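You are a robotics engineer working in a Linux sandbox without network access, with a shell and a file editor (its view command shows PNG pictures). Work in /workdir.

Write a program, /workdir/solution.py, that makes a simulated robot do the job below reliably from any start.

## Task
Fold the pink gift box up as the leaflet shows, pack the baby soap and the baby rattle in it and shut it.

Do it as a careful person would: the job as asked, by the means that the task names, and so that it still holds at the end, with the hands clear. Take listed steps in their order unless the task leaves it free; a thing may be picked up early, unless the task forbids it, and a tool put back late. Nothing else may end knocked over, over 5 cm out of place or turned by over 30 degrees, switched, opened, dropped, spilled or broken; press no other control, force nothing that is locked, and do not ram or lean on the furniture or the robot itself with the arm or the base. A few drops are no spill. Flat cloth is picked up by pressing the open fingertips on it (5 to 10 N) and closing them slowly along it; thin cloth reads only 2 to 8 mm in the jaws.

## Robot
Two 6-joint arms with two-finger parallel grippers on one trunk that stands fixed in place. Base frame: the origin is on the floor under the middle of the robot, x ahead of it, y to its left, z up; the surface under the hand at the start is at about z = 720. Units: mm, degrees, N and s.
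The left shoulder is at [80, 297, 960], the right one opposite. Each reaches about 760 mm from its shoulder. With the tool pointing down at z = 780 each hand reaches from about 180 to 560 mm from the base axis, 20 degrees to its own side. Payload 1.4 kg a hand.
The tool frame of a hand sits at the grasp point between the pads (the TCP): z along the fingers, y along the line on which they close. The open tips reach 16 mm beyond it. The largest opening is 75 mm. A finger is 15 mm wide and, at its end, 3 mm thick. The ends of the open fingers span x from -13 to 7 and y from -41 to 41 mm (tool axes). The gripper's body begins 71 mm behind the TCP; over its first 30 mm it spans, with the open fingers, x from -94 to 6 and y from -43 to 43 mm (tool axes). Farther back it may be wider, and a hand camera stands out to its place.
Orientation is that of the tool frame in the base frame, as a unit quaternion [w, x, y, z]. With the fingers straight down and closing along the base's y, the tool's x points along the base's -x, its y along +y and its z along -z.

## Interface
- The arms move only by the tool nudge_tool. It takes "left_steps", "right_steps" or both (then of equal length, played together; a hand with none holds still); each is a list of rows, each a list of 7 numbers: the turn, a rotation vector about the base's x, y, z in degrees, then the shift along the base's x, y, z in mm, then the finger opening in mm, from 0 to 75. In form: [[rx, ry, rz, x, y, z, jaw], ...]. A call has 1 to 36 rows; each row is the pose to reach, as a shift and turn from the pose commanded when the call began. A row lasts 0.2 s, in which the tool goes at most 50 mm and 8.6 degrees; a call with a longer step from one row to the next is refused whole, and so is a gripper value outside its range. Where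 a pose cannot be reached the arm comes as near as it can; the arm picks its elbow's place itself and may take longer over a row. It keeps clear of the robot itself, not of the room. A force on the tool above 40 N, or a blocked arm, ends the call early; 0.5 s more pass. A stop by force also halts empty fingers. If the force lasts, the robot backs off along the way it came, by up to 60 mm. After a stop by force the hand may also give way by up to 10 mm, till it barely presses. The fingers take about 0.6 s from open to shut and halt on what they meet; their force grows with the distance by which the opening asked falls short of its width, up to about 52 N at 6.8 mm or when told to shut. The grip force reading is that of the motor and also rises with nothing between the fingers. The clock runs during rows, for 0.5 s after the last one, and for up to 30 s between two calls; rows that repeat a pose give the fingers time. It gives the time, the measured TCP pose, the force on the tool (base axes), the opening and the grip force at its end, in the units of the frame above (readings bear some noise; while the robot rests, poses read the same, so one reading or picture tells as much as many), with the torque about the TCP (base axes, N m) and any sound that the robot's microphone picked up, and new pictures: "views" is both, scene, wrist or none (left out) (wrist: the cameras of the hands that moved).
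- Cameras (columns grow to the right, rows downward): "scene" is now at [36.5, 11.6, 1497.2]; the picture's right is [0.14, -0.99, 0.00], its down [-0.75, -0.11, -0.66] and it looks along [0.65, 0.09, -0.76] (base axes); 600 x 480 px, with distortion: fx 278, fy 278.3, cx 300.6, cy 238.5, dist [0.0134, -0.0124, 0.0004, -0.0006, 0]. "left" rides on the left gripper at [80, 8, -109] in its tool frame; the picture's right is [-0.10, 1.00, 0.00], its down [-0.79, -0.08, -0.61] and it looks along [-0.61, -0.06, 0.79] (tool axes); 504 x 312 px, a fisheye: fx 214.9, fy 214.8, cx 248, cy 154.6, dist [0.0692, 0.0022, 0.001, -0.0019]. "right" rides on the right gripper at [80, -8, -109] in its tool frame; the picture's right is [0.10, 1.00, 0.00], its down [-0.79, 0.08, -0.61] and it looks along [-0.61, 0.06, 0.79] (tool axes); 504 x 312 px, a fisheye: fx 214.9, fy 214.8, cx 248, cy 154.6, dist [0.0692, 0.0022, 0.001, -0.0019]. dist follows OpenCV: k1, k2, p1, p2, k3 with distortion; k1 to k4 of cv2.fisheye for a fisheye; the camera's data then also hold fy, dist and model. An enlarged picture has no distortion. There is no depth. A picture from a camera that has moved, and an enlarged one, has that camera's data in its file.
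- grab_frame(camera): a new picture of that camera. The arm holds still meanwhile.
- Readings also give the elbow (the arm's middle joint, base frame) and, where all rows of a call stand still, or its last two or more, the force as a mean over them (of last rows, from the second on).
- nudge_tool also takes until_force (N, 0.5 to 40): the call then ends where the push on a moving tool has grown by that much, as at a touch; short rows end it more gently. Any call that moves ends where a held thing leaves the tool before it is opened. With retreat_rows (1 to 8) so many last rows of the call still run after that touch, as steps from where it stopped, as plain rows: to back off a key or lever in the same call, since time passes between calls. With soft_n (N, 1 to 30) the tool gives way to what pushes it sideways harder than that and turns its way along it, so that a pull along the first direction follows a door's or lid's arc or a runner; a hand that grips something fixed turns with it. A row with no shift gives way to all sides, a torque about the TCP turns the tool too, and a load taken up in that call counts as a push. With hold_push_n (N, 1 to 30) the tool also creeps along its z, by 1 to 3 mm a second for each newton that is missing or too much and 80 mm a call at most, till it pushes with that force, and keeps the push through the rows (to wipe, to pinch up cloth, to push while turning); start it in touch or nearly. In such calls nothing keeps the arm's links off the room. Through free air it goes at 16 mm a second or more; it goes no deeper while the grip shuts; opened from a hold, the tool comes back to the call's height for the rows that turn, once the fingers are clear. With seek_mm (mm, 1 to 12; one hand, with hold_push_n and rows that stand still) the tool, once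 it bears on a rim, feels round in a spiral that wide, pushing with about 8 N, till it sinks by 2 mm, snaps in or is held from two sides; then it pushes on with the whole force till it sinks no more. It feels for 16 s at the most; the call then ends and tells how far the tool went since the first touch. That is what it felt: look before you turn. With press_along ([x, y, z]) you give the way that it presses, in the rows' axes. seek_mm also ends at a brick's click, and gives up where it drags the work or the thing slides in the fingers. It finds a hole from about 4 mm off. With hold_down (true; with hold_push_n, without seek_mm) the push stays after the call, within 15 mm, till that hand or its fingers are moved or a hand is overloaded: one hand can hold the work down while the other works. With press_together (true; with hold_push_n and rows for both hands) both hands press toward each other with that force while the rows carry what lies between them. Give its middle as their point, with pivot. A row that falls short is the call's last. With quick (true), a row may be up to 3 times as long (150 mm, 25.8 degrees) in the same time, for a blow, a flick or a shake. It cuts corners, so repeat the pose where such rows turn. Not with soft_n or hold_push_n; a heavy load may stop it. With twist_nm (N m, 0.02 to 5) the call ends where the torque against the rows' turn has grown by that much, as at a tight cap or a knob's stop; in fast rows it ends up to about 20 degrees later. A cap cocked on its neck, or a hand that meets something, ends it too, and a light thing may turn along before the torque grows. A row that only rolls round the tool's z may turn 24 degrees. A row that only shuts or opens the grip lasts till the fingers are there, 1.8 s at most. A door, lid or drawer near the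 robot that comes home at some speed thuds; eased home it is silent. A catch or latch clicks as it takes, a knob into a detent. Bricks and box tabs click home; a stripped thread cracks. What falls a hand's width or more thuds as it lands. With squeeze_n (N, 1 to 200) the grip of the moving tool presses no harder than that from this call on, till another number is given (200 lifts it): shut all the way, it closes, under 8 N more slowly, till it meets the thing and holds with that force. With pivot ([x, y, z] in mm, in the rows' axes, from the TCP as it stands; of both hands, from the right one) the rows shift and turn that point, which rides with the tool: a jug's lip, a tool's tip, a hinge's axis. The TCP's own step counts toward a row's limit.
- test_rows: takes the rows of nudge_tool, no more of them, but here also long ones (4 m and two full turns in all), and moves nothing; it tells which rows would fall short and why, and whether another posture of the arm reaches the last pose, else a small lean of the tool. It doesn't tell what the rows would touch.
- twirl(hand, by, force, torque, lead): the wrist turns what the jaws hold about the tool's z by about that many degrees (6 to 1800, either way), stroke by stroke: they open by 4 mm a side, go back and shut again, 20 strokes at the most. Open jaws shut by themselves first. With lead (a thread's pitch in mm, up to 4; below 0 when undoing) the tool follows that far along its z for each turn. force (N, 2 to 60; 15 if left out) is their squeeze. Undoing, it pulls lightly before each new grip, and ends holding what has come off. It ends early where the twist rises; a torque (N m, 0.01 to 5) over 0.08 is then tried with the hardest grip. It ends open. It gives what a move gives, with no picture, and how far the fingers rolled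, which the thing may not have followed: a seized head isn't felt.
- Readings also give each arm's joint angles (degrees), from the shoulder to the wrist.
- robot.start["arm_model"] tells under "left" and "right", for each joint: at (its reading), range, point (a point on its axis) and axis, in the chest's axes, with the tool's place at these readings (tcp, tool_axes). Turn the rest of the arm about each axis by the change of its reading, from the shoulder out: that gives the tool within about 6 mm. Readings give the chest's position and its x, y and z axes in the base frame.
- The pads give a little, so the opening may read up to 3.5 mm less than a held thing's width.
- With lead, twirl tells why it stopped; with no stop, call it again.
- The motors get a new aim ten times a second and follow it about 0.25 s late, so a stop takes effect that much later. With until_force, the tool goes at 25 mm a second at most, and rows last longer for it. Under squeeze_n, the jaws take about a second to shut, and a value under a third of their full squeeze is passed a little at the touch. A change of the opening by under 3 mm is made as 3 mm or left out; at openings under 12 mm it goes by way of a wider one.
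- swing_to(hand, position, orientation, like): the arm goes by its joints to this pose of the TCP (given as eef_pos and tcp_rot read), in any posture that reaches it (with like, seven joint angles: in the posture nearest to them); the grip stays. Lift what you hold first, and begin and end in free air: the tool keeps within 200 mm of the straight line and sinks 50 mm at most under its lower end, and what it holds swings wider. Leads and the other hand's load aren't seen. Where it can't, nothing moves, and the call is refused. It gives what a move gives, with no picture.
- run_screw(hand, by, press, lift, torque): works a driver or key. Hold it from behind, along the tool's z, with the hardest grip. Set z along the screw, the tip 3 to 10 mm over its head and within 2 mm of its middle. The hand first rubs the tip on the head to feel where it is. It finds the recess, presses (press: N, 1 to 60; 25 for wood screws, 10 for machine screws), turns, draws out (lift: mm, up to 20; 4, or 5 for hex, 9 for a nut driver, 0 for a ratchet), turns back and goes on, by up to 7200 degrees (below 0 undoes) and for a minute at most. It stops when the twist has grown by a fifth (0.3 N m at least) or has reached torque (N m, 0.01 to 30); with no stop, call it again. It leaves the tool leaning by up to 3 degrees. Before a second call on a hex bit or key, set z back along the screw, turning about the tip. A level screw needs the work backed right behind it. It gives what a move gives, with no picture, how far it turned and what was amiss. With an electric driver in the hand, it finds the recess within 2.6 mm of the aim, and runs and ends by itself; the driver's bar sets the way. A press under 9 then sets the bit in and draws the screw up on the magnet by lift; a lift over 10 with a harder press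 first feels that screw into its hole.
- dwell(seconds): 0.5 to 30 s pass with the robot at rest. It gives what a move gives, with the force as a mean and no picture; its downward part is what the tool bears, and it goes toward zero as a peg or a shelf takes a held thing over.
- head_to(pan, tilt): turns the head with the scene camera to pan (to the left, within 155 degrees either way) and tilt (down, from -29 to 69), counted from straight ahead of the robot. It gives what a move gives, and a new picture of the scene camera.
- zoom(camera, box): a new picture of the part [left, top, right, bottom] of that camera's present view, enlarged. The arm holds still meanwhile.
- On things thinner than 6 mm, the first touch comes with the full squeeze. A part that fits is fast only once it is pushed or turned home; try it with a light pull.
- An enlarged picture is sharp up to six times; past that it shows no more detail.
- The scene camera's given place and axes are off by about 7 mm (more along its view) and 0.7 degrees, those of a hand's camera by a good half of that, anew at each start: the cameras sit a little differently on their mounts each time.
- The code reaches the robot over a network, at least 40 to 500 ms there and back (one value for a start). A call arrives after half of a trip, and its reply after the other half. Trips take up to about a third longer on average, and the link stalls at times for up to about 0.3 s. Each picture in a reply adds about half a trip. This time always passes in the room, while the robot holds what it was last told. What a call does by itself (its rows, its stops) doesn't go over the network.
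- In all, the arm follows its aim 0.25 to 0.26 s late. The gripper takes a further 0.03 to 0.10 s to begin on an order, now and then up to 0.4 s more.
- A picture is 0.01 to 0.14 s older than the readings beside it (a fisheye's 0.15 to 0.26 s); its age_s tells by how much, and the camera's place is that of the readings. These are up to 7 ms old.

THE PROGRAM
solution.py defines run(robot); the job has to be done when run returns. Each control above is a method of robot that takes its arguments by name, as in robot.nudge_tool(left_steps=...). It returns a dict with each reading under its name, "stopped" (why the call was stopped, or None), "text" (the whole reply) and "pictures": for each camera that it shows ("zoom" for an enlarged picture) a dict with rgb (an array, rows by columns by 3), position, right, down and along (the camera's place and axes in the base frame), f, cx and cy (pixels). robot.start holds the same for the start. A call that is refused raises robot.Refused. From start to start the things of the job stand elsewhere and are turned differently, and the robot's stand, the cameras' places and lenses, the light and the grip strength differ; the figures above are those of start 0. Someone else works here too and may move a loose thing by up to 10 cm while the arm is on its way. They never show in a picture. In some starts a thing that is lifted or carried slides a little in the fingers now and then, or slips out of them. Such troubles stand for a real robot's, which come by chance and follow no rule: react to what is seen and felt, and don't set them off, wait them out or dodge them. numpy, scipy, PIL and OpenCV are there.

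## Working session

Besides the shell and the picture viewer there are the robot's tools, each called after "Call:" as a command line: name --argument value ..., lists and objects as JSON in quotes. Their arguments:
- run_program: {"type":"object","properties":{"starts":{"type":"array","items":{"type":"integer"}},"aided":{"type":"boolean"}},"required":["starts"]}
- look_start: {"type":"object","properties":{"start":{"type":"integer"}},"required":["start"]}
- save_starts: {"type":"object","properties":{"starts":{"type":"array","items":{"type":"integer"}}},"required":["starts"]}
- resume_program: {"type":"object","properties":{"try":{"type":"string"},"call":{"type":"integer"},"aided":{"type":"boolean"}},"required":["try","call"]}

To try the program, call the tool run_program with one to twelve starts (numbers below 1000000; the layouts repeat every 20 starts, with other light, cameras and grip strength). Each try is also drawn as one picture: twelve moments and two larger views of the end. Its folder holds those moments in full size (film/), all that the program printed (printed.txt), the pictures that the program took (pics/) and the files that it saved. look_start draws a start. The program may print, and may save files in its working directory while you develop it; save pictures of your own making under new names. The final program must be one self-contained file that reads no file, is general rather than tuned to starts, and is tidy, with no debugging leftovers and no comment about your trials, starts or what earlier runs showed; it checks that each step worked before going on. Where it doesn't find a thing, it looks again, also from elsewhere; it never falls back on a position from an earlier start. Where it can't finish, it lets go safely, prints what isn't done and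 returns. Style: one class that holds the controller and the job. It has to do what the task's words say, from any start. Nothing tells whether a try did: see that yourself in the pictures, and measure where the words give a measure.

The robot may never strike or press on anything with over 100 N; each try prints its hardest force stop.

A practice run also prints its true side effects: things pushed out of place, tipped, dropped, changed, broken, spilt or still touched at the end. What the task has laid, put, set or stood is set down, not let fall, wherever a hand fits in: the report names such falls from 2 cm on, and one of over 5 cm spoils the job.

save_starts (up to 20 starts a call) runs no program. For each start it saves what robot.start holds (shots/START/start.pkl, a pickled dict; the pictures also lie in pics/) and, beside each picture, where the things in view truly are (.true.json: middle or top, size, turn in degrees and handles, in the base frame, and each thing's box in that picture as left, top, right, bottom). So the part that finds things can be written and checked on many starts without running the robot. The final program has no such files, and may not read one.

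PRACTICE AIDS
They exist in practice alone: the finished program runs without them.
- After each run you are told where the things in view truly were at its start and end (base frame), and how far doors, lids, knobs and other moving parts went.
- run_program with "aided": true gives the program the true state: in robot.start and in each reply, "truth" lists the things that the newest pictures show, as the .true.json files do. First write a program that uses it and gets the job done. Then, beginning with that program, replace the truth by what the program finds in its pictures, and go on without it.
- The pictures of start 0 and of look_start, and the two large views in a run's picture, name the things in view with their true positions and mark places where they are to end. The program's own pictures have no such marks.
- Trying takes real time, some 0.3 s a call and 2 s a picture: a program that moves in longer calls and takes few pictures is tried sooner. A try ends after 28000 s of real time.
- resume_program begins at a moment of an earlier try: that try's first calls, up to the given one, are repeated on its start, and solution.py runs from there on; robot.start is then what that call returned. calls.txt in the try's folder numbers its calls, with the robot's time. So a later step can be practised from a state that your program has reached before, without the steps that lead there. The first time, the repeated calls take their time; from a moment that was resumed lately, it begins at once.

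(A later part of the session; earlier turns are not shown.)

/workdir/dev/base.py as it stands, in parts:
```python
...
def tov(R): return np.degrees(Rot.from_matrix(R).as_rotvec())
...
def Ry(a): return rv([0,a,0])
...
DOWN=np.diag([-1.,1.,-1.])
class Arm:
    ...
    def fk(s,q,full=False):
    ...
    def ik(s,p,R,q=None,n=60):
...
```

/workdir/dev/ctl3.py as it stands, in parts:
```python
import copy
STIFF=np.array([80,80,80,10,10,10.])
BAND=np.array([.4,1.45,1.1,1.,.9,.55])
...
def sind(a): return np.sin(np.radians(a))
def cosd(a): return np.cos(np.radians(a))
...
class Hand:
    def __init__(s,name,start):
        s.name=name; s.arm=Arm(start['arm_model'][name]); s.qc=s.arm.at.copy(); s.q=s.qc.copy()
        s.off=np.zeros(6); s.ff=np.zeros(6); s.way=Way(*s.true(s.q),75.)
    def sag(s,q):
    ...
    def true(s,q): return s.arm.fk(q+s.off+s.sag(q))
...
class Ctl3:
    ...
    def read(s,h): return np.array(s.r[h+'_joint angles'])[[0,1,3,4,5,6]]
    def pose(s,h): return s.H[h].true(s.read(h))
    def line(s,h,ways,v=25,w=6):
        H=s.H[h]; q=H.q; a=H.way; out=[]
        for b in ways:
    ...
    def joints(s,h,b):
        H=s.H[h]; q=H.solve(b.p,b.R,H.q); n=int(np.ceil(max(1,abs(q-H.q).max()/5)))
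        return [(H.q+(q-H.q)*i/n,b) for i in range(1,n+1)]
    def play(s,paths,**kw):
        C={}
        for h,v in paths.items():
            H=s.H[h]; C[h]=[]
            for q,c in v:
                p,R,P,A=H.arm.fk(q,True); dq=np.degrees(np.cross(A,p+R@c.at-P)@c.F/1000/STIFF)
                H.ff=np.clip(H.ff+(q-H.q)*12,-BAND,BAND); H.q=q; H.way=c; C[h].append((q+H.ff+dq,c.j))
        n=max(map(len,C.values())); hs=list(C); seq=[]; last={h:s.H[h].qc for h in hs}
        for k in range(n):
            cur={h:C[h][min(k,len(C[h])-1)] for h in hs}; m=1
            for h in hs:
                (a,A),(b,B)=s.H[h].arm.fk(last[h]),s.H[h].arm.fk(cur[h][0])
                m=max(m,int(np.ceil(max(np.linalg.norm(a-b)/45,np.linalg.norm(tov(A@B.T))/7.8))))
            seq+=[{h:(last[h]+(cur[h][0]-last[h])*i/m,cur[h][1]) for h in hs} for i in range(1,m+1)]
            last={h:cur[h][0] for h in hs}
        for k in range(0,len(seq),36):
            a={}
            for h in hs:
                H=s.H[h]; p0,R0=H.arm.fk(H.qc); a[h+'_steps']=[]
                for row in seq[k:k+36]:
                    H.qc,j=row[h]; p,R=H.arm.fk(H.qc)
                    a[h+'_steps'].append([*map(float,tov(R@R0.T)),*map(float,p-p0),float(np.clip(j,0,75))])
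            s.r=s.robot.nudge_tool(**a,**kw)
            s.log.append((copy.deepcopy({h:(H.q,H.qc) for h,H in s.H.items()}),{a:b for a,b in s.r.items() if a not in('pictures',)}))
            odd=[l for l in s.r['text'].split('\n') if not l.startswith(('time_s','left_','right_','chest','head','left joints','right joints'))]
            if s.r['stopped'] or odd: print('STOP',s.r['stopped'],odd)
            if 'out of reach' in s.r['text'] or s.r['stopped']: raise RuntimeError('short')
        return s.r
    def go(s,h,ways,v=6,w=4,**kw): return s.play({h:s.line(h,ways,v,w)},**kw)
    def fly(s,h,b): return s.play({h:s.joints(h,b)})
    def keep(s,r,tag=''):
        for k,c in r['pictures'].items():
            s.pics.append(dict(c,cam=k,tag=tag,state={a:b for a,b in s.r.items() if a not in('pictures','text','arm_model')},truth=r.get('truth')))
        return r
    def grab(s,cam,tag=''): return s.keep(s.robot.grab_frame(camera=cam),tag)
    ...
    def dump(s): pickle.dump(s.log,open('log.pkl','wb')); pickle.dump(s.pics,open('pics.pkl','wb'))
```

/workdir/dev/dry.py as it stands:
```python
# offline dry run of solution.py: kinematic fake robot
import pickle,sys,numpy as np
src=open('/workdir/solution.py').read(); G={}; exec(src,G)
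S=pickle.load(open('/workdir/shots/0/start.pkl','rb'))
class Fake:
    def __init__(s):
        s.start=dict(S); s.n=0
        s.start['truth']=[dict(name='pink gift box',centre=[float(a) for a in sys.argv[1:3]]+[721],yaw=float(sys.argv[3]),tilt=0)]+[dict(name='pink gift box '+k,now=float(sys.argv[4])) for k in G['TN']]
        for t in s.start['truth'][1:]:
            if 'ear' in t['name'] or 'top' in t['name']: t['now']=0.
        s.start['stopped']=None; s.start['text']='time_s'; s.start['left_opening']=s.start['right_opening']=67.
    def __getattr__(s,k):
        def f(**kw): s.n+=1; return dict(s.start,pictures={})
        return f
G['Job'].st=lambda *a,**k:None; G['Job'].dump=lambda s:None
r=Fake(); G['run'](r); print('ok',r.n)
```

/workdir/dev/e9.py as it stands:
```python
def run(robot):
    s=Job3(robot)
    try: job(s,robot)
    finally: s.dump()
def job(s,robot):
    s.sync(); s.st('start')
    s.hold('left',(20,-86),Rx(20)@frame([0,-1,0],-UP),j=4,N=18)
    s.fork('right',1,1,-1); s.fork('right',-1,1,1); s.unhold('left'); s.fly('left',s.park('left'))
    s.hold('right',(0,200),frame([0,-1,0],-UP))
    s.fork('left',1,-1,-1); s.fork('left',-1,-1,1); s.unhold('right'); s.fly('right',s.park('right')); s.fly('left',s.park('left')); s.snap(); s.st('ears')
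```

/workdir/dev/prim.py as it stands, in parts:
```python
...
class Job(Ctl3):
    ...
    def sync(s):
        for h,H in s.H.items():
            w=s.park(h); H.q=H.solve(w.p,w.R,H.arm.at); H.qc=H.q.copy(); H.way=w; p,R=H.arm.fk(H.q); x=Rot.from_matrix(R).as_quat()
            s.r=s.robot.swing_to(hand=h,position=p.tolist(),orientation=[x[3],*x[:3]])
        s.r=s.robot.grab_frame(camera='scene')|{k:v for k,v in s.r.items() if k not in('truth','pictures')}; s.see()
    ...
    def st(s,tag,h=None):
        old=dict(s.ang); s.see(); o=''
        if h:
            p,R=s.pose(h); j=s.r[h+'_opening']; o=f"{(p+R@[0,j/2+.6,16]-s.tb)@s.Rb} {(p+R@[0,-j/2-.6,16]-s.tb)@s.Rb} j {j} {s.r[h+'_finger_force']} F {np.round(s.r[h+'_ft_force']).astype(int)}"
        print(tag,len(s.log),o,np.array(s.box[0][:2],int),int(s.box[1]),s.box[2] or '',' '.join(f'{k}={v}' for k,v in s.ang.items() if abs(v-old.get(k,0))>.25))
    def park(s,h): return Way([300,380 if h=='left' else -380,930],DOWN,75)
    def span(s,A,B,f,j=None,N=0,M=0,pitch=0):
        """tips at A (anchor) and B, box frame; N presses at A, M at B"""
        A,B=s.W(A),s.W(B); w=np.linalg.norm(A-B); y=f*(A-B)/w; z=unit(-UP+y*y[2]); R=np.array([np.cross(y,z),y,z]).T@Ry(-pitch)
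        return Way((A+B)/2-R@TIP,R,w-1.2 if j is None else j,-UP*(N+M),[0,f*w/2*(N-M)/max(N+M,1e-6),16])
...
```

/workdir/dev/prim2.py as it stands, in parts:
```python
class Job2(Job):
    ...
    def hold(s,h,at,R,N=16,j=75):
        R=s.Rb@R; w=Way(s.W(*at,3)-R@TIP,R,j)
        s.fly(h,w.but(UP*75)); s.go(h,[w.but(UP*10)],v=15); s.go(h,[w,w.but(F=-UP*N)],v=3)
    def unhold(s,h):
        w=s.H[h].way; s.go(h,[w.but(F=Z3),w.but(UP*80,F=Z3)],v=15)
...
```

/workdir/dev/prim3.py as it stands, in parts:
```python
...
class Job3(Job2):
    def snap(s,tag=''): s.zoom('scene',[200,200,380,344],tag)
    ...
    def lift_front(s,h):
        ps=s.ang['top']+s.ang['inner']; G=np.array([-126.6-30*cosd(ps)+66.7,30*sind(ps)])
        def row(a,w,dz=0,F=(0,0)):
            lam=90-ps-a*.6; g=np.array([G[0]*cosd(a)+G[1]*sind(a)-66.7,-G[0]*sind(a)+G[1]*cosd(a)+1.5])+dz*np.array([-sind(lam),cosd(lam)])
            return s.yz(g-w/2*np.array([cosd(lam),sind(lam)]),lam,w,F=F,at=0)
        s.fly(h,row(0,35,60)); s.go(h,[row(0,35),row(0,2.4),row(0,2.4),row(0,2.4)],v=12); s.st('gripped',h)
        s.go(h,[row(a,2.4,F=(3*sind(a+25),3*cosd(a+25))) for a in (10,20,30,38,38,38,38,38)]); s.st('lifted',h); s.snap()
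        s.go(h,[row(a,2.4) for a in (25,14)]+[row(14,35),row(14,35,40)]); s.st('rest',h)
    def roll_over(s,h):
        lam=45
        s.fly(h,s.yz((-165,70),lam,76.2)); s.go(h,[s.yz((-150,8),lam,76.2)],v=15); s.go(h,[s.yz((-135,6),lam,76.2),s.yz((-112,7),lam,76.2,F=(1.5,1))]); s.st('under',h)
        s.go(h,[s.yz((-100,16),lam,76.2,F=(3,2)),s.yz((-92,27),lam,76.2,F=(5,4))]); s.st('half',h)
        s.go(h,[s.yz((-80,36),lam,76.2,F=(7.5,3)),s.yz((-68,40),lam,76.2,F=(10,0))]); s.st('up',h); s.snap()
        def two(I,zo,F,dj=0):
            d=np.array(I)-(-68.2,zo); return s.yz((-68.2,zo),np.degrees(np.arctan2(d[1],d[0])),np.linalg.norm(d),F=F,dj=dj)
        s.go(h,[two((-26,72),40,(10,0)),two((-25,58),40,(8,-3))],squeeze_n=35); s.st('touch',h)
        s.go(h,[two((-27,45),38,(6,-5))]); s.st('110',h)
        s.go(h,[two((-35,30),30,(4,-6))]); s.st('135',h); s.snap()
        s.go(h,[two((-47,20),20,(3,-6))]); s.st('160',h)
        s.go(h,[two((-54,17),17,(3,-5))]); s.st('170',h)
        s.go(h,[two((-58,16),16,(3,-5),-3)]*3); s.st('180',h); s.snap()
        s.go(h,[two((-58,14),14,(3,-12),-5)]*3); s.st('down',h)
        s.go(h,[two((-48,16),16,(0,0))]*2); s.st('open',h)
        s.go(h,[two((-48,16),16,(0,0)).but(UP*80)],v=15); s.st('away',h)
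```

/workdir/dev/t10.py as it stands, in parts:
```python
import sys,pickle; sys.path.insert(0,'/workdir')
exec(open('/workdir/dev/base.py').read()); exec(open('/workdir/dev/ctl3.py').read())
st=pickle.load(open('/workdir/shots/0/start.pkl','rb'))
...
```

```bash
cd /workdir; python3 - <<'E'
import pickle
L=pickle.load(open('runs/021_start0/log.pkl','rb'))
for c,r in L[-3:]: print(r['text']); print()
E
```

```text
time_s: 317.9
left_eef_pos: [351.0, 138.8, 736.0]
left_tcp_rot: [-0.018, 0.009, 0.985, -0.173]
left_ft_force: [1.0, 1.2, 24.6]
left_wrist_torque: [0.08, -0.09, -0.01]
left_opening: 3.1
left_finger_force: 0.0
left_joint angles: [17.2, 40.8, 0.0, 113.6, 21.7, 70.3, 16.8]
left_elbow: [243.9, 243.1, 1160.1]
right_eef_pos: [470.1, -64.1, 768.8]
right_tcp_rot: [-0.01, -0.693, 0.721, 0.021]
right_ft_force: [-0.8, 0.0, 2.3]
right_wrist_torque: [0.01, -0.04, -0.02]
right_opening: 5.9
right_finger_force: 3.9
right_joint angles: [33.5, 65.2, 0.0, 52.6, 63.7, 87.9, -54.2]
right_elbow: [276.8, -157.3, 1071.1]
right joints allow a turn about the tool's z of: [180.0, -60.0]
chest position: [-0.2, -0.1, 959.9]
chest axes: [[1.0, 0.0, 0.0003], [0.0, 1.0, 0.0001], [-0.0003, -0.0001, 1.0]]
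head pan, tilt: [0.1, 62.1]

time_s: 323.7
left_eef_pos: [350.9, 138.7, 736.0]
left_tcp_rot: [-0.018, 0.008, 0.985, -0.174]
left_ft_force: [-0.7, 1.8, 24.6]
left_wrist_torque: [0.07, -0.09, -0.03]
left_opening: 3.1
left_finger_force: 0.1
left_joint angles: [17.2, 40.8, 0.0, 113.6, 21.7, 70.2, 16.8]
left_elbow: [243.9, 243.1, 1160.1]
right_eef_pos: [451.7, 16.9, 778.2]
right_tcp_rot: [-0.029, 0.509, 0.86, 0.005]
right_ft_force: [7.9, 5.4, 0.7]
right_wrist_torque: [-0.11, 0.05, 0.16]
right_opening: 6.2
right_finger_force: 6.1
right_joint angles: [32.9, 63.9, 0.0, 53.8, 63.3, 86.8, 94.2]
right_elbow: [276.1, -160.2, 1075.9]
right joints allow a turn about the tool's z of: [20.0, -40.0]
chest position: [-0.2, 0.0, 959.9]
chest axes: [[1.0, 0.0, 0.0003], [0.0, 1.0, 0.0], [-0.0003, 0.0, 1.0]]
head pan, tilt: [0.1, 62.1]

time_s: 325.7
left_eef_pos: [351.5, 137.7, 738.2]
left_tcp_rot: [-0.018, 0.007, 0.984, -0.179]
left_ft_force: [0.2, -0.1, 5.4]
left_wrist_torque: [0.0, -0.08, -0.04]
left_opening: 3.9
left_finger_force: 0.2
left_joint angles: [17.1, 40.6, 0.0, 113.6, 21.8, 69.7, 16.9]
left_elbow: [242.9, 244.2, 1161.0]
right_eef_pos: [441.9, 11.8, 779.8]
right_tcp_rot: [-0.034, 0.422, 0.906, 0.004]
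right_ft_force: [0.3, 1.1, -1.0]
right_wrist_torque: [-0.05, 0.06, 0.08]
right_opening: 5.9
right_finger_force: 3.1
right_joint angles: [33.0, 64.0, 0.0, 53.3, 64.4, 86.5, 82.9]
right_elbow: [276.1, -160.2, 1075.9]
right joints allow a turn about the tool's z of: [30.0, -40.0]
chest position: [-0.0, 0.0, 959.9]
chest axes: [[1.0, 0.0, 0.0001], [0.0, 1.0, 0.0], [-0.0001, 0.0, 1.0]]
head pan, tilt: [0.1, 62.1]
stopped in row 5 (right hand): the held thing left the tool; the commanded pose is now the measured one
```

```bash
cd /workdir
python3 - <<'E'
s=open('dev/ctl3.py').read()
i=s.index("        n=max(map(len,C.values()))"); j=s.index("    def go(s,h,ways")
s=s[:i]+'''        n=max(map(len,C.values())); todo=[{h:C[h][min(k,len(C[h])-1)] for h in C} for k in range(n)]
        for h in C: s.H[h].aim=C[h][-1]
        while todo:
            hs=list(todo[0]); seq=[]; last={h:s.H[h].qc for h in hs}
            for cur in todo:
                m=1
                for h in hs:
                    (a,A),(b,B)=s.H[h].arm.fk(last[h]),s.H[h].arm.fk(cur[h][0])
                    m=max(m,int(np.ceil(max(np.linalg.norm(a-b)/45,np.linalg.norm(tov(A@B.T))/7.8))))
                seq+=[{h:(last[h]+(cur[h][0]-last[h])*i/m,cur[h][1]) for h in hs} for i in range(1,m+1)]
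                last={h:cur[h][0] for h in hs}
            a={}; todo=seq[36:]
            for h in hs:
                H=s.H[h]; p0,R0=H.arm.fk(H.qc); a[h+'_steps']=[]
                for row in seq[:36]:
                    H.qc,j=row[h]; p,R=H.arm.fk(H.qc)
                    a[h+'_steps'].append([*map(float,tov(R@R0.T)),*map(float,p-p0),float(np.clip(j,0,75))])
            s.r=s.robot.nudge_tool(**a,**kw)
            s.log.append((copy.deepcopy({h:(H.q,H.qc) for h,H in s.H.items()}),{a:b for a,b in s.r.items() if a not in('pictures',)}))
            odd=[l for l in s.r['text'].split('\\n') if not l.startswith(('time_s','left_','right_','chest','head','left joints','right joints'))]
            if odd: print('NOTE',odd)
            if s.r['stopped'] and 'held thing' in s.r['stopped']:
                k=int(s.r['stopped'].split('row ')[1].split()[0]); todo=[{h:H.aim for h,H in s.H.items()}|row for row in seq[k-1:]]
                for h,H in s.H.items(): H.qc=s.read(h); H.lost=True
            elif 'out of reach' in s.r['text'] or s.r['stopped']: raise RuntimeError('short')
        return s.r
'''+s[j:]
s=s.replace("s.off=np.zeros(6);","s.aim=(s.qc,75.); s.lost=False; s.off=np.zeros(6);")
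s=s.replace("    def fly(s,h,b): return s.play({h:s.joints(h,b)})",'''    def fly(s,h,b):
        H=s.H[h]
        if H.lost:
            p,R=H.arm.fk(H.qc); x=Rot.from_matrix(R).as_quat(); s.robot.swing_to(hand=h,position=p.tolist(),orientation=[x[3],*x[:3]]); H.lost=False
        return s.play({h:s.joints(h,b)})''')
open('dev/ctl3.py','w').write(s)
s=open('dev/prim.py').read()
s=s.replace("H.qc=H.q.copy(); H.way=w;","H.qc=H.q.copy(); H.aim=(H.qc,75.); H.way=w;")
open('dev/prim.py','w').write(s)
s=open('dev/e9.py').read()
s+='''    s.hold('right',(0,22),frame([-1,0,0],-UP)@Ry(28),j=4,N=20); s.st('holder','right'); s.snap()
    s.lift_front('left'); s.roll_over('left'); s.unhold('right'); s.fly('right',s.park('right')); s.fly('left',s.park('left')); s.snap(); s.st('end')
'''
open('dev/e9.py','w').write(s)
exec(open('/workdir/dev/base.py').read())
UP=np.array([0,0,1.])
def unit(v): v=np.asarray(v,float); return v/np.linalg.norm(v)
def frame(y,z): y=unit(y); z=unit(z); return np.array([np.cross(y,z),y,z]).T
np.set_printoptions(precision=2)
print(frame([-1,0,0],-UP)@Ry(28))
E
./b.sh dev/base.py dev/st0.py dev/ctl3.py dev/aid.py dev/prim.py dev/prim2.py dev/prim3.py dev/e9.py;  python3 dev/dry.py 375 48 179 75 2>&1 | tail -3
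```

```text
[[ 0.   -1.    0.  ]
 [-0.88  0.   -0.47]
 [ 0.47  0.   -0.88]]
  File "<string>", line 131, in joints
  File "<string>", line 114, in solve
RuntimeError: unreachable right [374.5  18.5 812.1] [ 32.8  33.4 113.1  17.   67.  118. ] 32.636241319606604
```

```bash
cd /workdir; sed -i "s/s.hold('right',(0,22),frame(\[-1,0,0\],-UP)@Ry(28)/s.hold('right',(11,22),Rz(14)@frame([-1,0,0],-UP)@Ry(28)/" dev/e9.py; ./b.sh dev/base.py dev/st0.py dev/ctl3.py dev/aid.py dev/prim.py dev/prim2.py dev/prim3.py dev/e9.py;  python3 dev/dry.py 375 48 179 75 2>&1 | tail -3
```

```text
ok 65
```

Call:
resume_program --try "020_start0" --call 81 --aided true

```text
start 0: the program ran to its end; ended at 450 s after 68 calls; force stops 0; side effects: none; picture: runs/022_start0/film.png
truly, at the start (base frame, mm): pink gift box middle [429.0, 115.0, 721.0], turned 178.0 degrees; baby soap middle [547.0, 313.0, 729.0], turned 113.0 degrees; pink gift box inside top [429.0, 113.0, 723.0], turned 178.0 degrees; baby rattle middle [533.0, -309.0, 729.0], turned 130.0 degrees; pink gift box inner wall middle [434.0, 268.0, 721.0], turned to -0.0 degrees (shut 90.0, open 0.0); pink gift box wall top middle [433.0, 238.0, 721.0], turned to -0.0 degrees (shut 90.0, open 0.0); pink gift box front wall middle [432.0, 208.0, 721.0], turned to -0.0 degrees (shut 90.0, open 0.0); pink gift box right front ear middle [319.0, 211.0, 721.0], turned to -0.0 degrees (shut 90.0, open 0.0); pink gift box left front ear middle [545.0, 204.0, 721.0], turned to -0.0 degrees (shut 90.0, open 0.0); pink gift box right side middle [316.0, 119.0, 721.0], turned to -0.0 degrees (shut 90.0, open 0.0); pink gift box left side middle [542.0, 112.0, 721.0], turned to -0.0 degrees (shut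 90.0, open 0.0); pink gift box back wall middle [426.0, 22.0, 721.0], turned to -0.0 degrees (shut 90.0, open 0.0); pink gift box right back ear middle [313.0, 26.0, 721.0], turned to 0.0 degrees (shut 90.0, open 0.0); pink gift box left back ear middle [539.0, 19.0, 721.0], turned to 0.0 degrees (shut 90.0, open 0.0); pink gift box lid middle [423.0, -66.0, 721.0], turned to -0.0 degrees (shut 90.0, open 0.0); pink gift box right lid wing middle [321.0, -66.0, 721.0], turned to 0.0 degrees (shut 90.0, open 0.0)
truly, at the end (base frame, mm): pink gift box middle [376.0, 50.0, 722.0], turned 179.0 degrees; baby soap middle [547.0, 313.0, 729.0], turned 113.0 degrees; pink gift box inside top [376.0, 48.0, 723.0], turned 179.0 degrees; baby rattle middle [533.0, -309.0, 729.0], turned 130.0 degrees; pink gift box lid flap middle [372.0, -215.0, 722.0], turned to 0.1 degrees (shut 90.0, open 0.0); pink gift box wall top middle [377.0, 135.0, 775.0], turned to 8.2 degrees (shut 90.0, open 0.0); pink gift box inner wall middle [376.0, 114.0, 792.0], turned to 70.2 degrees (shut 90.0, open 0.0); pink gift box right front ear middle [303.0, 112.0, 759.0], turned to 92.5 degrees (shut 90.0, open 0.0); pink gift box front wall middle [376.0, 125.0, 747.0], turned to 69.9 degrees (shut 90.0, open 0.0); pink gift box right lid wing middle [272.0, -133.0, 722.0], turned to 0.0 degrees (shut 90.0, open 0.0); pink gift box lid middle [373.0, -132.0, 722.0], turned to -0.0 degrees (shut 90.0, open 0.0); pink gift box left front ear middle [453.0, 111.0, 760.0], turned to 92.2 degrees (shut 90.0, open 0.0); pink gift box left lid wing middle [475.0, -136.0, 722.0], turned to 0.0 degrees (shut 90.0, open 0.0); pink gift box right side middle [277.0, 51.0, 745.0], turned to 61.9 degrees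 (shut 90.0, open 0.0); screwdriver middle [680.0, -419.0, 731.0], turned 84.0 degrees; pink gift box right back ear middle [301.0, -19.0, 758.0], turned to 76.7 degrees (shut 90.0, open 0.0)
truly, parts that move: pink gift box inner wall turns from 90 (shut) to 0 (open) degrees: -0 at the start, -0 to 76.6 on the way, 70.2 at the end; pink gift box wall top turns from 90 (shut) to 0 (open) degrees: -0 at the start, -0 to 22.8 on the way, 8.2 at the end; pink gift box front wall turns from 90 (shut) to 0 (open) degrees: -0 at the start, -0 to 126.1 on the way, 69.9 at the end; pink gift box right front ear turns from 90 (shut) to 0 (open) degrees: -0 at the start, -0.2 to 162.7 on the way, 92.5 at the end; pink gift box left front ear turns from 90 (shut) to 0 (open) degrees: -0 at the start, -0.4 to 162.6 on the way, 92.2 at the end; pink gift box right side turns from 90 (shut) to 0 (open) degrees: -0 at the start, -0 to 83.8 on the way, 61.9 at the end; pink gift box left side turns from 90 (shut) to 0 (open) degrees: -0 at the start, -0 to 79.5 on the way, 56.1 at the end; pink gift box back wall turns from 90 (shut) to 0 (open) degrees: -0 at the start, -0.7 to -0 on the way, 0 at the end
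9.3] j 5.5 2.2 F [ 4 -3  1] [374  48] 179  front=0.9 earFL=148.8 sideL=77.7
rest 29 [-64.5 -86.8 100. ] [-57.9 -60.3  99.8] j 26.1 0.1 F [-1  0 -2] [374  48] 179  earFL=77.8 sideL=71.2
ears 32  [374  48] 179  
holder 35 [10.7 24.   0.4] [15.3 25.1  0.5] j 3.5 0.0 F [-4 -4 26] [375  49] 179  
gripped 37 [   4.3 -131.5   25.8] [   4.3 -128.1   26.5] j 2.3 27.2 F [-1  1  2] [375  49] 179  top=4.6 front=0.2
lifted 38 [   3.2 -104.4   65. ] [   3.2 -101.    64.3] j 2.3 27.4 F [-4  6 -1] [375  49] 179  inner=58.6 front=40.9
rest 39 [   0.4 -142.6   85.7] [   0.2 -107.9   87.3] j 33.5 0.1 F [ 0  0 -3] [375  49] 179  inner=65.9 front=17.8
under 42 [   2.3 -109.9    8.2] [  2.2 -56.1  62. ] j 74.9 0.1 F [ 4  1 -2] [375  49] 179  front=18.5
half 43 [  2.3 -87.9  27.9] [  2.7 -34.7  82.3] j 74.9 1.5 F [ 7  3 -7] [375  49] 179  earFR=76.6 front=48.6 sideR=77.7
up 44 [  2.3 -62.1  38.6] [ 3.  -9.5 93.6] j 74.9 1.3 F [ 1  8 -5] [375  49] 179  inner=63.7 earFR=107.6 top=3.2 front=94.6 earFL=107.3 sideR=74.2 sideL=70.4
touch 45 [  1.7 -56.6  46.9] [  1.5 -14.5  68.1] j 46.0 6.1 F [-2 10  9] [375  49] 179  inner=64.6 earFR=138.7 top=6.2 front=100.8 earFL=127.6 sideR=71.5 sideL=68.6
110 46 [  1.  -54.5  54.3] [  1.1 -14.   64.6] j 40.6 0.0 F [-4 10 14] [375  49] 179  inner=64.3 earFR=136.6 top=8.2 front=101.7 earFL=131.3 sideR=70.5 sideL=69.9
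135 47 [  0.  -52.1  59.4] [  0.1 -19.4  62.5] j 31.6 0.0 F [-3  8 22] [375  49] 179  inner=65.5 earFR=135.1 top=8.6 earFL=133.2 sideR=69.1 sideL=70.5
160 48 [  0.4 -51.5  58.5] [  0.3 -29.3  60.2] j 21.1 2.0 F [ 0  0 29] [375  49] 179  inner=65.1 earFR=135.8 top=9.6 earFL=134.7 sideR=69.5
170 49 [ -0.6 -48.2  57.1] [ -0.6 -34.5  58.3] j 12.5 0.0 F [ 0  0 28] [375  49] 179  inner=65.6 earFR=150.3 top=12.9 front=105.6 earFL=150.3 sideR=68.9 sideL=68.8
180 50 [ -1.1 -44.1  56.4] [ -1.2 -37.8  57. ] j 5.1 0.1 F [ 0  0 27] [375  49] 179  inner=64.4 earFR=154.0 top=14.1 front=109.1 earFL=154.0 sideR=64.5 sideL=64.4
down 51 [  0.3 -33.3  46.2] [  0.2 -27.4  47.1] j 4.7 0.2 F [-3 -1 30] [375  49] 179  inner=76.6 earFR=162.7 top=22.8 front=121.4 earFL=162.6 sideR=49.9 sideL=49.7
open 52 [ -1.7 -29.6  47.8] [ -1.8 -10.8  50.7] j 17.9 0.1 F [-4 -2 15] [375  49] 179  inner=76.3 earFR=157.9 top=16.6 front=126.1 earFL=157.8 sideR=40.4 sideL=40.0
away 53 [  0.3 -63.5  96.9] [  0.2 -43.6  96.9] j 18.7 0.0 F [-1 -1 -2] [375  49] 179  inner=70.2 earFR=93.1 top=8.2 front=70.1 earFL=93.1 sideR=61.9 sideL=56.0
end 56  [376  50] 179  earFR=92.5 earFL=92.2
```

```bash
cd /workdir; python3 dev/mont.py l 3 520; tail -2 $(ls -d runs/* | tail -1)/calls.txt
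```

```text
/workdir/runs/022_start0 9
148 450.1 s nudge_tool
149 450.2 s zoom
```

```bash
cd /workdir; python3 dev/mont.py 22 3 520 1:; head -20 runs/022_start0/printed.txt; grep -n zoom runs/022_start0/calls.txt
```

```text
/workdir/runs/022_start0 9
start 0  [375  48] 179  
in 6 [75.7 89.6 34.9] [81.4 93.1 35. ] j 5.5 2.4 F [-3 -3  2] [375  48] 179  earBR=26.0 sideR=83.0 sideL=71.3
max 7 [81.1 36.6 37.7] [75.3 40.  37.9] j 5.5 1.6 F [2 0 2] [375  48] 179  earBR=145.9 sideR=79.8
rest 8 [63.4 57.6 95.1] [70.1 84.1 95.1] j 26.1 0.1 F [-1  0 -2] [375  48] 179  earBR=76.8 sideR=76.7
in 11 [-96.1 105.4  31.8] [-103.2  105.4   31.8] j 5.9 2.7 F [-1  0  3] [375  48] 179  sideL=79.5 earBL=-2.9
max 12 [-81.3  22.3  38.5] [-75.   26.1  38.4] j 6.2 5.3 F [ 7  7 -1] [375  48] 179  sideL=75.5 earBL=149.4
NOTE ['stopped in row 5 (right hand): the held thing left the tool; the commanded pose is now the measured one']
rest 14 [-56.7  57.3  99.2] [-63.3  84.2  99. ] j 26.5 0.1 F [ 0 -1 -2] [375  48] 179  front=0.3 back=-0.5 sideL=70.9 earBL=78.2
in 22 [ 87.1 -94.5  36. ] [ 77.5 -88.6  35.8] j 10.1 0.3 F [-3  1  1] [375  48] 179  earFR=18.9 lid=0.4 sideR=83.8 back=-0.2
max 23 [ 71.  -38.8  37.7] [ 77.1 -35.2  37.4] j 5.9 0.9 F [ 4 -3 -1] [374  48] 179  earFR=143.0 lid=-0.0 sideR=82.8
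rest 24 [ 69.  -86.1  96.3] [ 62.3 -60.   96.1] j 25.7 0.1 F [ 0  0 -2] [374  48] 179  earFR=75.8 sideR=78.8
in 27 [-111.1 -107.5   31.9] [ -91.2 -107.5   31.7] j 18.7 0.0 F [-1  0  2] [374  48] 179  
max 28 [-74.4 -31.3  39.3] [-80.2 -27.9  39.3] j 5.5 2.2 F [ 4 -3  1] [374  48] 179  front=0.9 earFL=148.8 sideL=77.7
rest 29 [-64.5 -86.8 100. ] [-57.9 -60.3  99.8] j 26.1 0.1 F [-1  0 -2] [374  48] 179  earFL=77.8 sideL=71.2
ears 32  [374  48] 179  
holder 35 [10.7 24.   0.4] [15.3 25.1  0.5] j 3.5 0.0 F [-4 -4 26] [375  49] 179  
gripped 37 [   4.3 -131.5   25.8] [   4.3 -128.1   26.5] j 2.3 27.2 F [-1  1  2] [375  49] 179  top=4.6 front=0.2
lifted 38 [   3.2 -104.4   65. ] [   3.2 -101.    64.3] j 2.3 27.4 F [-4  6 -1] [375  49] 179  inner=58.6 front=40.9
rest 39 [   0.4 -142.6   85.7] [   0.2 -107.9   87.3] j 33.5 0.1 F [ 0  0 -3] [375  49] 179  inner=65.9 front=17.8
under 42 [   2.3 -109.9    8.2] [  2.2 -56.1  62. ] j 74.9 0.1 F [ 4  1 -2] [375  49] 179  front=18.5
81:81 281.7 s zoom
119:119 388.5 s zoom
123:123 398.9 s zoom
127:127 409.4 s zoom
134:134 423.7 s zoom
138:138 429.1 s zoom
142:142 433.2 s zoom
149:149 450.2 s zoom
```

View /workdir/pics/m.png

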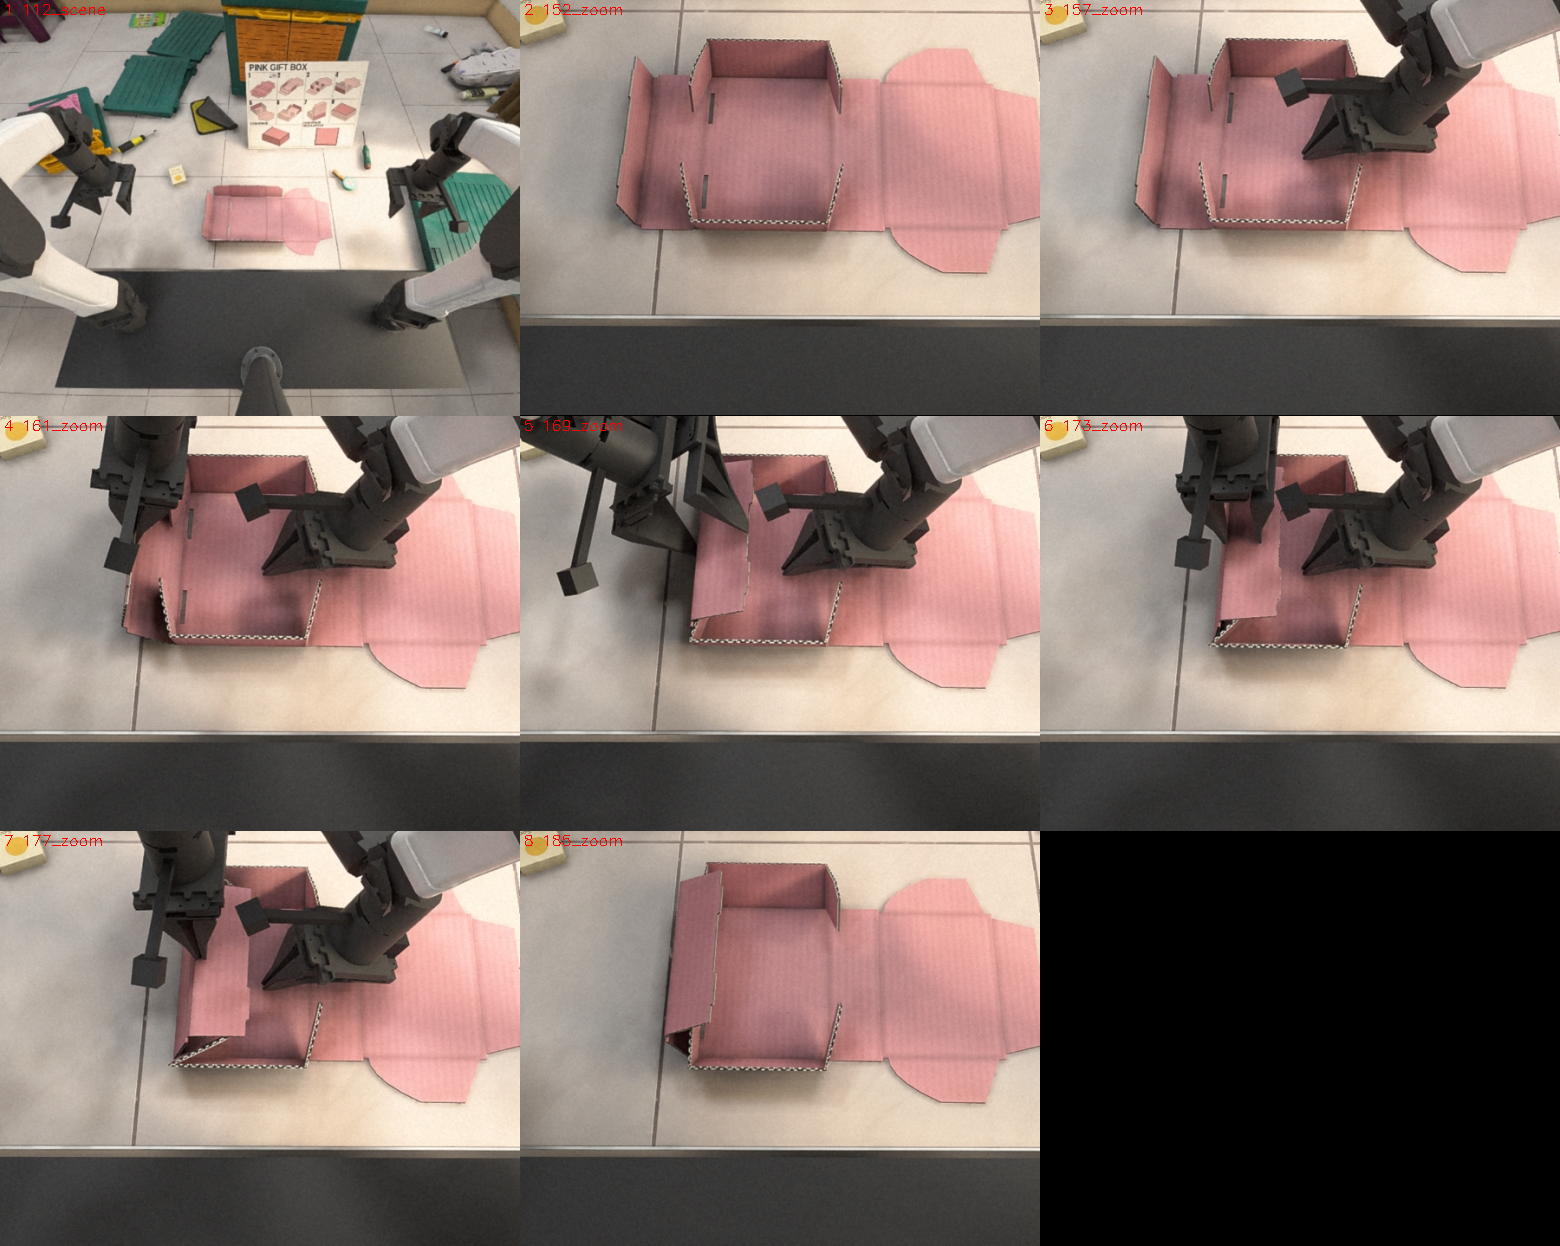

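```bash
cd /workdir
python3 - <<'E'
s=open('dev/ctl3.py').read()
s=s.replace("STIFF=np.array([80,80,80,10,10,10.])","STIFF=np.array([76,76,76,9.2,9.2,9.2]); FLEX=np.array([.04,.04,.04,.53,.53,.53])")
s=s.replace("    def pose(s,h): return s.H[h].true(s.read(h))","    def pose(s,h):\n        H=s.H[h]; q=s.read(h); d=H.qc-q; t=np.radians(d-np.clip(d,-BAND/2,BAND/2))*STIFF\n        return H.true(q-FLEX*t)")
open('dev/ctl3.py','w').write(s)
E
cat > dev/prim4.py <<'E'
class Job4(Job3):
    def fold(s,h,c,u,L,f,names,end=160,N=27,amax=54,hold=0,top=36):
        c=np.array([*c,0.]); U=np.array([*u,0.]); P=lambda a,z:c+U*a+UP*z
        def row(a,phi,w,dz=0,dj=0,**k):
            A=P(-a,3+3*max(0,sind(phi))+dz); return s.span(A,A+w*(U*cosd(phi)+UP*sind(phi)),f,j=w-1.2+dj,**k)
        face=lambda a,phi,t:a*cosd(phi)+L*cosd(t-phi)+1.5*sind(t-phi)-1.5*sind(phi)
        s.fly(h,row(20,-2.2,76.2,75))
        for stage in range(7):
            t0=sum(s.ang[n] for n in names); e=face(0,0,t0); a=min(amax,76.2-e-4); w=a+e
            s.go(h,[row(a,-2.2,76.2,10)],v=20); s.go(h,[row(a,-2.2,76.2),row(a,-2.2,76.2,N=N-6,M=6)],v=3.4)
            if t0>25:
                rows=[]; over=a>44; up=top+4*over
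                for k in np.linspace(0,1,9):
                    t=t0+(90+up-t0)*k; ph=up*max(0,(k-.25)/.75); rows.append(row(a,ph,face(a,ph,t),N=N-5,M=4*k))
                r=a*sind(up)+1; s.go(h,rows,squeeze_n=25); s.st('flat',h); back=[]
                if over:
                    for t in np.linspace(90+up,end,6)[1:]:
                        r-=.8; B=np.array([r*cosd(t)+1.5*sind(t)+a,r*sind(t)-1.5*cosd(t)-2.5]); phi=np.degrees(np.arctan2(B[1],B[0]))
                        back.append(row(a,phi,np.linalg.norm(B),N=14,M=16))
                    s.go(h,back[:2]); s.st('over1',h); s.go(h,back[2:]+[back[-1]]*2); s.st(('over',end),h)
                    if hold: s.r=s.robot.dwell(seconds=hold)
                s.go(h,back[-2::-2]+rows[::-1][:7:2]+[row(a,0,76.2,N=N-8),row(a,0,76.2),row(a,0,76.2,8)],v=10,w=6); s.st('rest',h)
                if over: s.go(h,[row(a,0,76.2,80)],v=15); return
                continue
            s.go(h,[row(a,-2.2,w,dj=-4,N=N-6,M=6),row(a,-2.2,w,dj=-9,N=N-6,M=6),row(a,-2.2,w,dj=-9,N=N-6,M=6)],squeeze_n=13 if t0<6 else 10); s.st('sq',h)
            a=s.r[h+'_opening']+1.2-e; hh=L*sind(t0+2); rows=[]
            for phi in np.linspace(-2.2,top,11)[1:]:
                d=min(45,np.degrees(np.arcsin(min(1,(hh+a*sind(phi))/L)))); rows.append(row(a,phi,face(a,phi,phi+d),dj=-8,N=N))
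            s.go(h,rows); s.st(('  phi',top),h); j=s.r[h+'_opening']
            if j<rows[-1].j+3 and t0>10: s.go(h,[row(a,top,face(a,top,top+88),N=N-4,M=3)],v=4); s.st('on',h); j=s.r[h+'_opening']
            s.go(h,[row(a,top,j+1.2,N=N-5),row(a,top-8,76.2,N=N-8),row(a,8,76.2,N=N-10),row(a,8,76.2),row(a,8,76.2,8)],v=8,w=6); s.st('open',h)
E
cat > dev/e10.py <<'E'
def run(robot):
    s=Job4(robot)
    try: job(s,robot)
    finally: s.dump()
def job(s,robot):
    s.sync(); s.st('start')
    for sx,name in ((1,'sideR'),(-1,'sideL')): s.fold('left',(86.5*sx,-10),(sx,0),53.3,sx,[name],end=162,hold=4)
    s.fly('left',s.park('left')); s.snap(); s.st('end')
E
./b.sh dev/base.py dev/st0.py dev/ctl3.py dev/aid.py dev/prim.py dev/prim2.py dev/prim3.py dev/prim4.py dev/e10.py;  python3 dev/dry.py 375 48 179 75 2>&1 | tail -3
```

```text
  File "<string>", line 129, in line
  File "<string>", line 114, in solve
RuntimeError: unreachable left [336.9  58.7 750.7] [ 36.9  78.8  41.3  88.   67.9 -61. ] 33.56696744362996
```

```bash
cd /workdir; sed -i "s/up=top+4\*over/up=top-1/" dev/prim4.py; ./b.sh dev/base.py dev/st0.py dev/ctl3.py dev/aid.py dev/prim.py dev/prim2.py dev/prim3.py dev/prim4.py dev/e10.py;  python3 dev/dry.py 375 48 179 75 2>&1 | tail -1; python3 - <<'E'
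import pickle
exec(open('/workdir/dev/base.py').read())
S=pickle.load(open('/workdir/shots/0/start.pkl','rb')); A=Arm(S['arm_model']['left']); A.rng[3]=[-120,120]
for x in (300,320,340,360):
    print(x,[ (y,[int(A.ik(np.array([x,y,750.]),Ry(t)@DOWN,[20,50,70,70,80,0])[0][3]) for t in (30,35,40)]) for y in (0,50,100,150)])
E
```

```text
ok 23
300 [(0, [75, 83, 93]), (50, [69, 76, 83]), (100, [64, 71, 77]), (150, [62, 68, 74])]
320 [(0, [81, 92, 96]), (50, [73, 81, 90]), (100, [69, 76, 83]), (150, [65, 72, 79])]
340 [(0, [91, 92, 98]), (50, [79, 88, 102]), (100, [73, 81, 89]), (150, [70, 77, 84])]
360 [(0, [90, 95, 98]), (50, [86, 103, 99]), (100, [79, 88, 99]), (150, [75, 82, 91])]
```

```bash
cd /workdir; sed -i "s/up=top-1/up=top+2*over/" dev/prim4.py; sed -i "s/(86.5\*sx,-10)/(86.5*sx,-45)/" dev/e10.py; ./b.sh dev/base.py dev/st0.py dev/ctl3.py dev/aid.py dev/prim.py dev/prim2.py dev/prim3.py dev/prim4.py dev/e10.py;  python3 dev/dry.py 375 48 179 75 2>&1 | tail -1
```

```text
ok 23
```

Call:
resume_program --try "020_start0" --call 81 --aided true

```text
start 0: the program ran to its end; ended at 342 s after 23 calls; force stops 0; side effects: none; picture: runs/023_start0/film.png
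truly, at the start (base frame, mm): pink gift box middle [429.0, 115.0, 721.0], turned 178.0 degrees; baby soap middle [547.0, 313.0, 729.0], turned 113.0 degrees; pink gift box inside top [429.0, 113.0, 723.0], turned 178.0 degrees; baby rattle middle [533.0, -309.0, 729.0], turned 130.0 degrees; pink gift box inner wall middle [434.0, 268.0, 721.0], turned to -0.0 degrees (shut 90.0, open 0.0); pink gift box wall top middle [433.0, 238.0, 721.0], turned to -0.0 degrees (shut 90.0, open 0.0); pink gift box front wall middle [432.0, 208.0, 721.0], turned to -0.0 degrees (shut 90.0, open 0.0); pink gift box right front ear middle [319.0, 211.0, 721.0], turned to -0.0 degrees (shut 90.0, open 0.0); pink gift box left front ear middle [545.0, 204.0, 721.0], turned to -0.0 degrees (shut 90.0, open 0.0); pink gift box right side middle [316.0, 119.0, 721.0], turned to -0.0 degrees (shut 90.0, open 0.0); pink gift box left side middle [542.0, 112.0, 721.0], turned to -0.0 degrees (shut 90.0, open 0.0); pink gift box back wall middle [426.0, 22.0, 721.0], turned to -0.0 degrees (shut 90.0, open 0.0); pink gift box right back ear middle [313.0, 26.0, 721.0], turned to 0.0 degrees (shut 90.0, open 0.0); pink gift box left back ear middle [539.0, 19.0, 721.0], turned to 0.0 degrees (shut 90.0, open 0.0); pink gift box lid middle [423.0, -66.0, 721.0], turned to -0.0 degrees (shut 90.0, open 0.0); pink gift box right lid wing middle [321.0, -66.0, 721.0], turned to 0.0 degrees (shut 90.0, open 0.0)
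truly, at the end (base frame, mm): pink gift box middle [373.0, 48.0, 722.0], turned 180.0 degrees; baby soap middle [547.0, 313.0, 729.0], turned 113.0 degrees; pink gift box inside top [373.0, 46.0, 723.0], turned 180.0 degrees; baby rattle middle [533.0, -309.0, 729.0], turned 130.0 degrees; pink gift box lid flap middle [371.0, -217.0, 722.0], turned to 0.0 degrees (shut 90.0, open 0.0); pink gift box inner wall middle [374.0, 179.0, 748.0], turned to 74.2 degrees (shut 90.0, open 0.0); pink gift box right front ear middle [279.0, 140.0, 748.0], turned to -13.3 degrees (shut 90.0, open 0.0); pink gift box wall top middle [374.0, 171.0, 722.0], turned to 4.9 degrees (shut 90.0, open 0.0); pink gift box right lid wing middle [270.0, -136.0, 722.0], turned to 0.0 degrees (shut 90.0, open 0.0); pink gift box front wall middle [374.0, 141.0, 722.0], turned to 0.1 degrees (shut 90.0, open 0.0); pink gift box lid middle [372.0, -133.0, 722.0], turned to -0.0 degrees (shut 90.0, open 0.0); pink gift box left front ear middle [468.0, 139.0, 748.0], turned to -12.3 degrees (shut 90.0, open 0.0); pink gift box left lid wing middle [473.0, -137.0, 722.0], turned to 0.0 degrees (shut 90.0, open 0.0); pink gift box right side middle [285.0, 48.0, 748.0], turned to 86.4 degrees (shut 90.0, open 0.0); pink gift box right back ear middle [278.0, -43.0, 748.0], turned to -13.3 degrees (shut 90.0, open 0.0); screwdriver middle [680.0, -419.0, 731.0], turned 84.0 degrees
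truly, parts that move: pink gift box inner wall turns from 90 (shut) to 0 (open) degrees: -0 at the start, -0 to 74.2 on the way, 74.2 at the end; pink gift box wall top turns from 90 (shut) to 0 (open) degrees: -0 at the start, -0 to 5 on the way, 4.9 at the end; pink gift box front wall turns from 90 (shut) to 0 (open) degrees: -0 at the start, -0 to 0.1 on the way, 0.1 at the end; pink gift box right front ear turns from 90 (shut) to 0 (open) degrees: -0 at the start, -28.7 to -0 on the way, -13.3 at the end; pink gift box left front ear turns from 90 (shut) to 0 (open) degrees: -0 at the start, -27.9 to -0 on the way, -12.3 at the end; pink gift box right side turns from 90 (shut) to 0 (open) degrees: -0 at the start, -0 to 147.1 on the way, 86.4 at the end; pink gift box left side turns from 90 (shut) to 0 (open) degrees: -0 at the start, -0 to 146.7 on the way, 86.1 at the end; pink gift box back wall turns from 90 (shut) to 0 (open) degrees: -0 at the start, -0 to -0 on the way, 0 at the end
start 0  [375  48] 179  
flat 4 [ 31.5 -47.1   6.4] [ 64.1 -47.   32.5] j 40.6 0.1 F [-5  3 29] [373  48] 180  sideR=131.2 sideL=71.3
over1 5 [ 35.5 -46.6   6.5] [ 63.9 -47.   25.2] j 32.8 2.5 F [ 2 -2 28] [373  48] 180  earFR=-16.0 earBR=-16.0 sideR=142.6
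('over', 162) 6 [ 44.8 -46.4   5.7] [ 71.5 -46.5  15.9] j 27.3 5.7 F [ 2 -1 28] [373  48] 180  earFR=-28.2 earBR=-28.2 sideR=147.0
rest 7 [ 36.4 -45.    8.7] [112.5 -45.2   9. ] j 74.9 0.1 F [ 0 -1 -3] [373  48] 180  earFR=-13.3 earBR=-13.3 sideR=86.6
flat 12 [-60.5 -47.   27.3] [-25.1 -47.    1.7] j 42.5 0.1 F [ 2  1 28] [374  48] 179  sideL=130.5
over1 13 [-59.6 -48.8  20.5] [-29.8 -48.9   1.9] j 33.9 2.7 F [-2  2 29] [374  48] 179  earFL=-15.3 sideL=142.5 earBL=-15.3
('over', 162) 14 [-68.4 -48.3  10.2] [-42.4 -48.    0.6] j 26.5 5.5 F [-1  0 28] [374  48] 179  earFL=-27.5 sideL=146.3 earBL=-27.5
rest 15 [-115.   -42.8    8.9] [-38.9 -44.1   8.6] j 74.9 0.0 F [ 3 -2 -2] [373  48] 180  earFL=-12.3 sideL=86.1 earBL=-12.3
end 17  [373  48] 180
```

```bash
cd /workdir; python3 dev/mont.py l 1 700 -1; tail -2 $(ls -d runs/* | tail -1)/calls.txt
```

```text
/workdir/runs/023_start0 3
103 341.8 s nudge_tool
104 341.9 s zoom
```

```bash
cd /workdir; python3 - <<'E'
s=open('dev/prim3.py').read()
s=s.replace("lam=90-ps-a*.6","lam=90-ps-a*.72").replace("(10,20,30,38,38,38,38,38)","(10,20,28,33,33,33,33,33)").replace("(25,14)]+[row(14,35),row(14,35,40)]","(22,12)]+[row(12,35),row(12,35,40)]")
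s=s.replace("F=(5,4))","F=(4,3))").replace("F=(7.5,3))","F=(6,2))").replace("F=(10,0))]); s.st('up',h)","F=(8,0))]); s.st('up',h)")
s=s.replace("two((-26,72),40,(10,0)),two((-25,58),40,(8,-3))","two((-26,72),36,(8,0)),two((-25,58),36,(6,-3))").replace("two((-27,45),38,(6,-5))","two((-27,45),34,(4,-5))").replace("two((-35,30),30,(4,-6))","two((-35,30),28,(3,-6))")
open('dev/prim3.py','w').write(s)
s=open('dev/e9.py').read().replace('Job3','Job4')
open('dev/e9.py','w').write(s)
E
./b.sh dev/base.py dev/st0.py dev/ctl3.py dev/aid.py dev/prim.py dev/prim2.py dev/prim3.py dev/prim4.py dev/e9.py;  python3 dev/dry.py 373 48 180 80 2>&1 | tail -1
```

```text
ok 65
```

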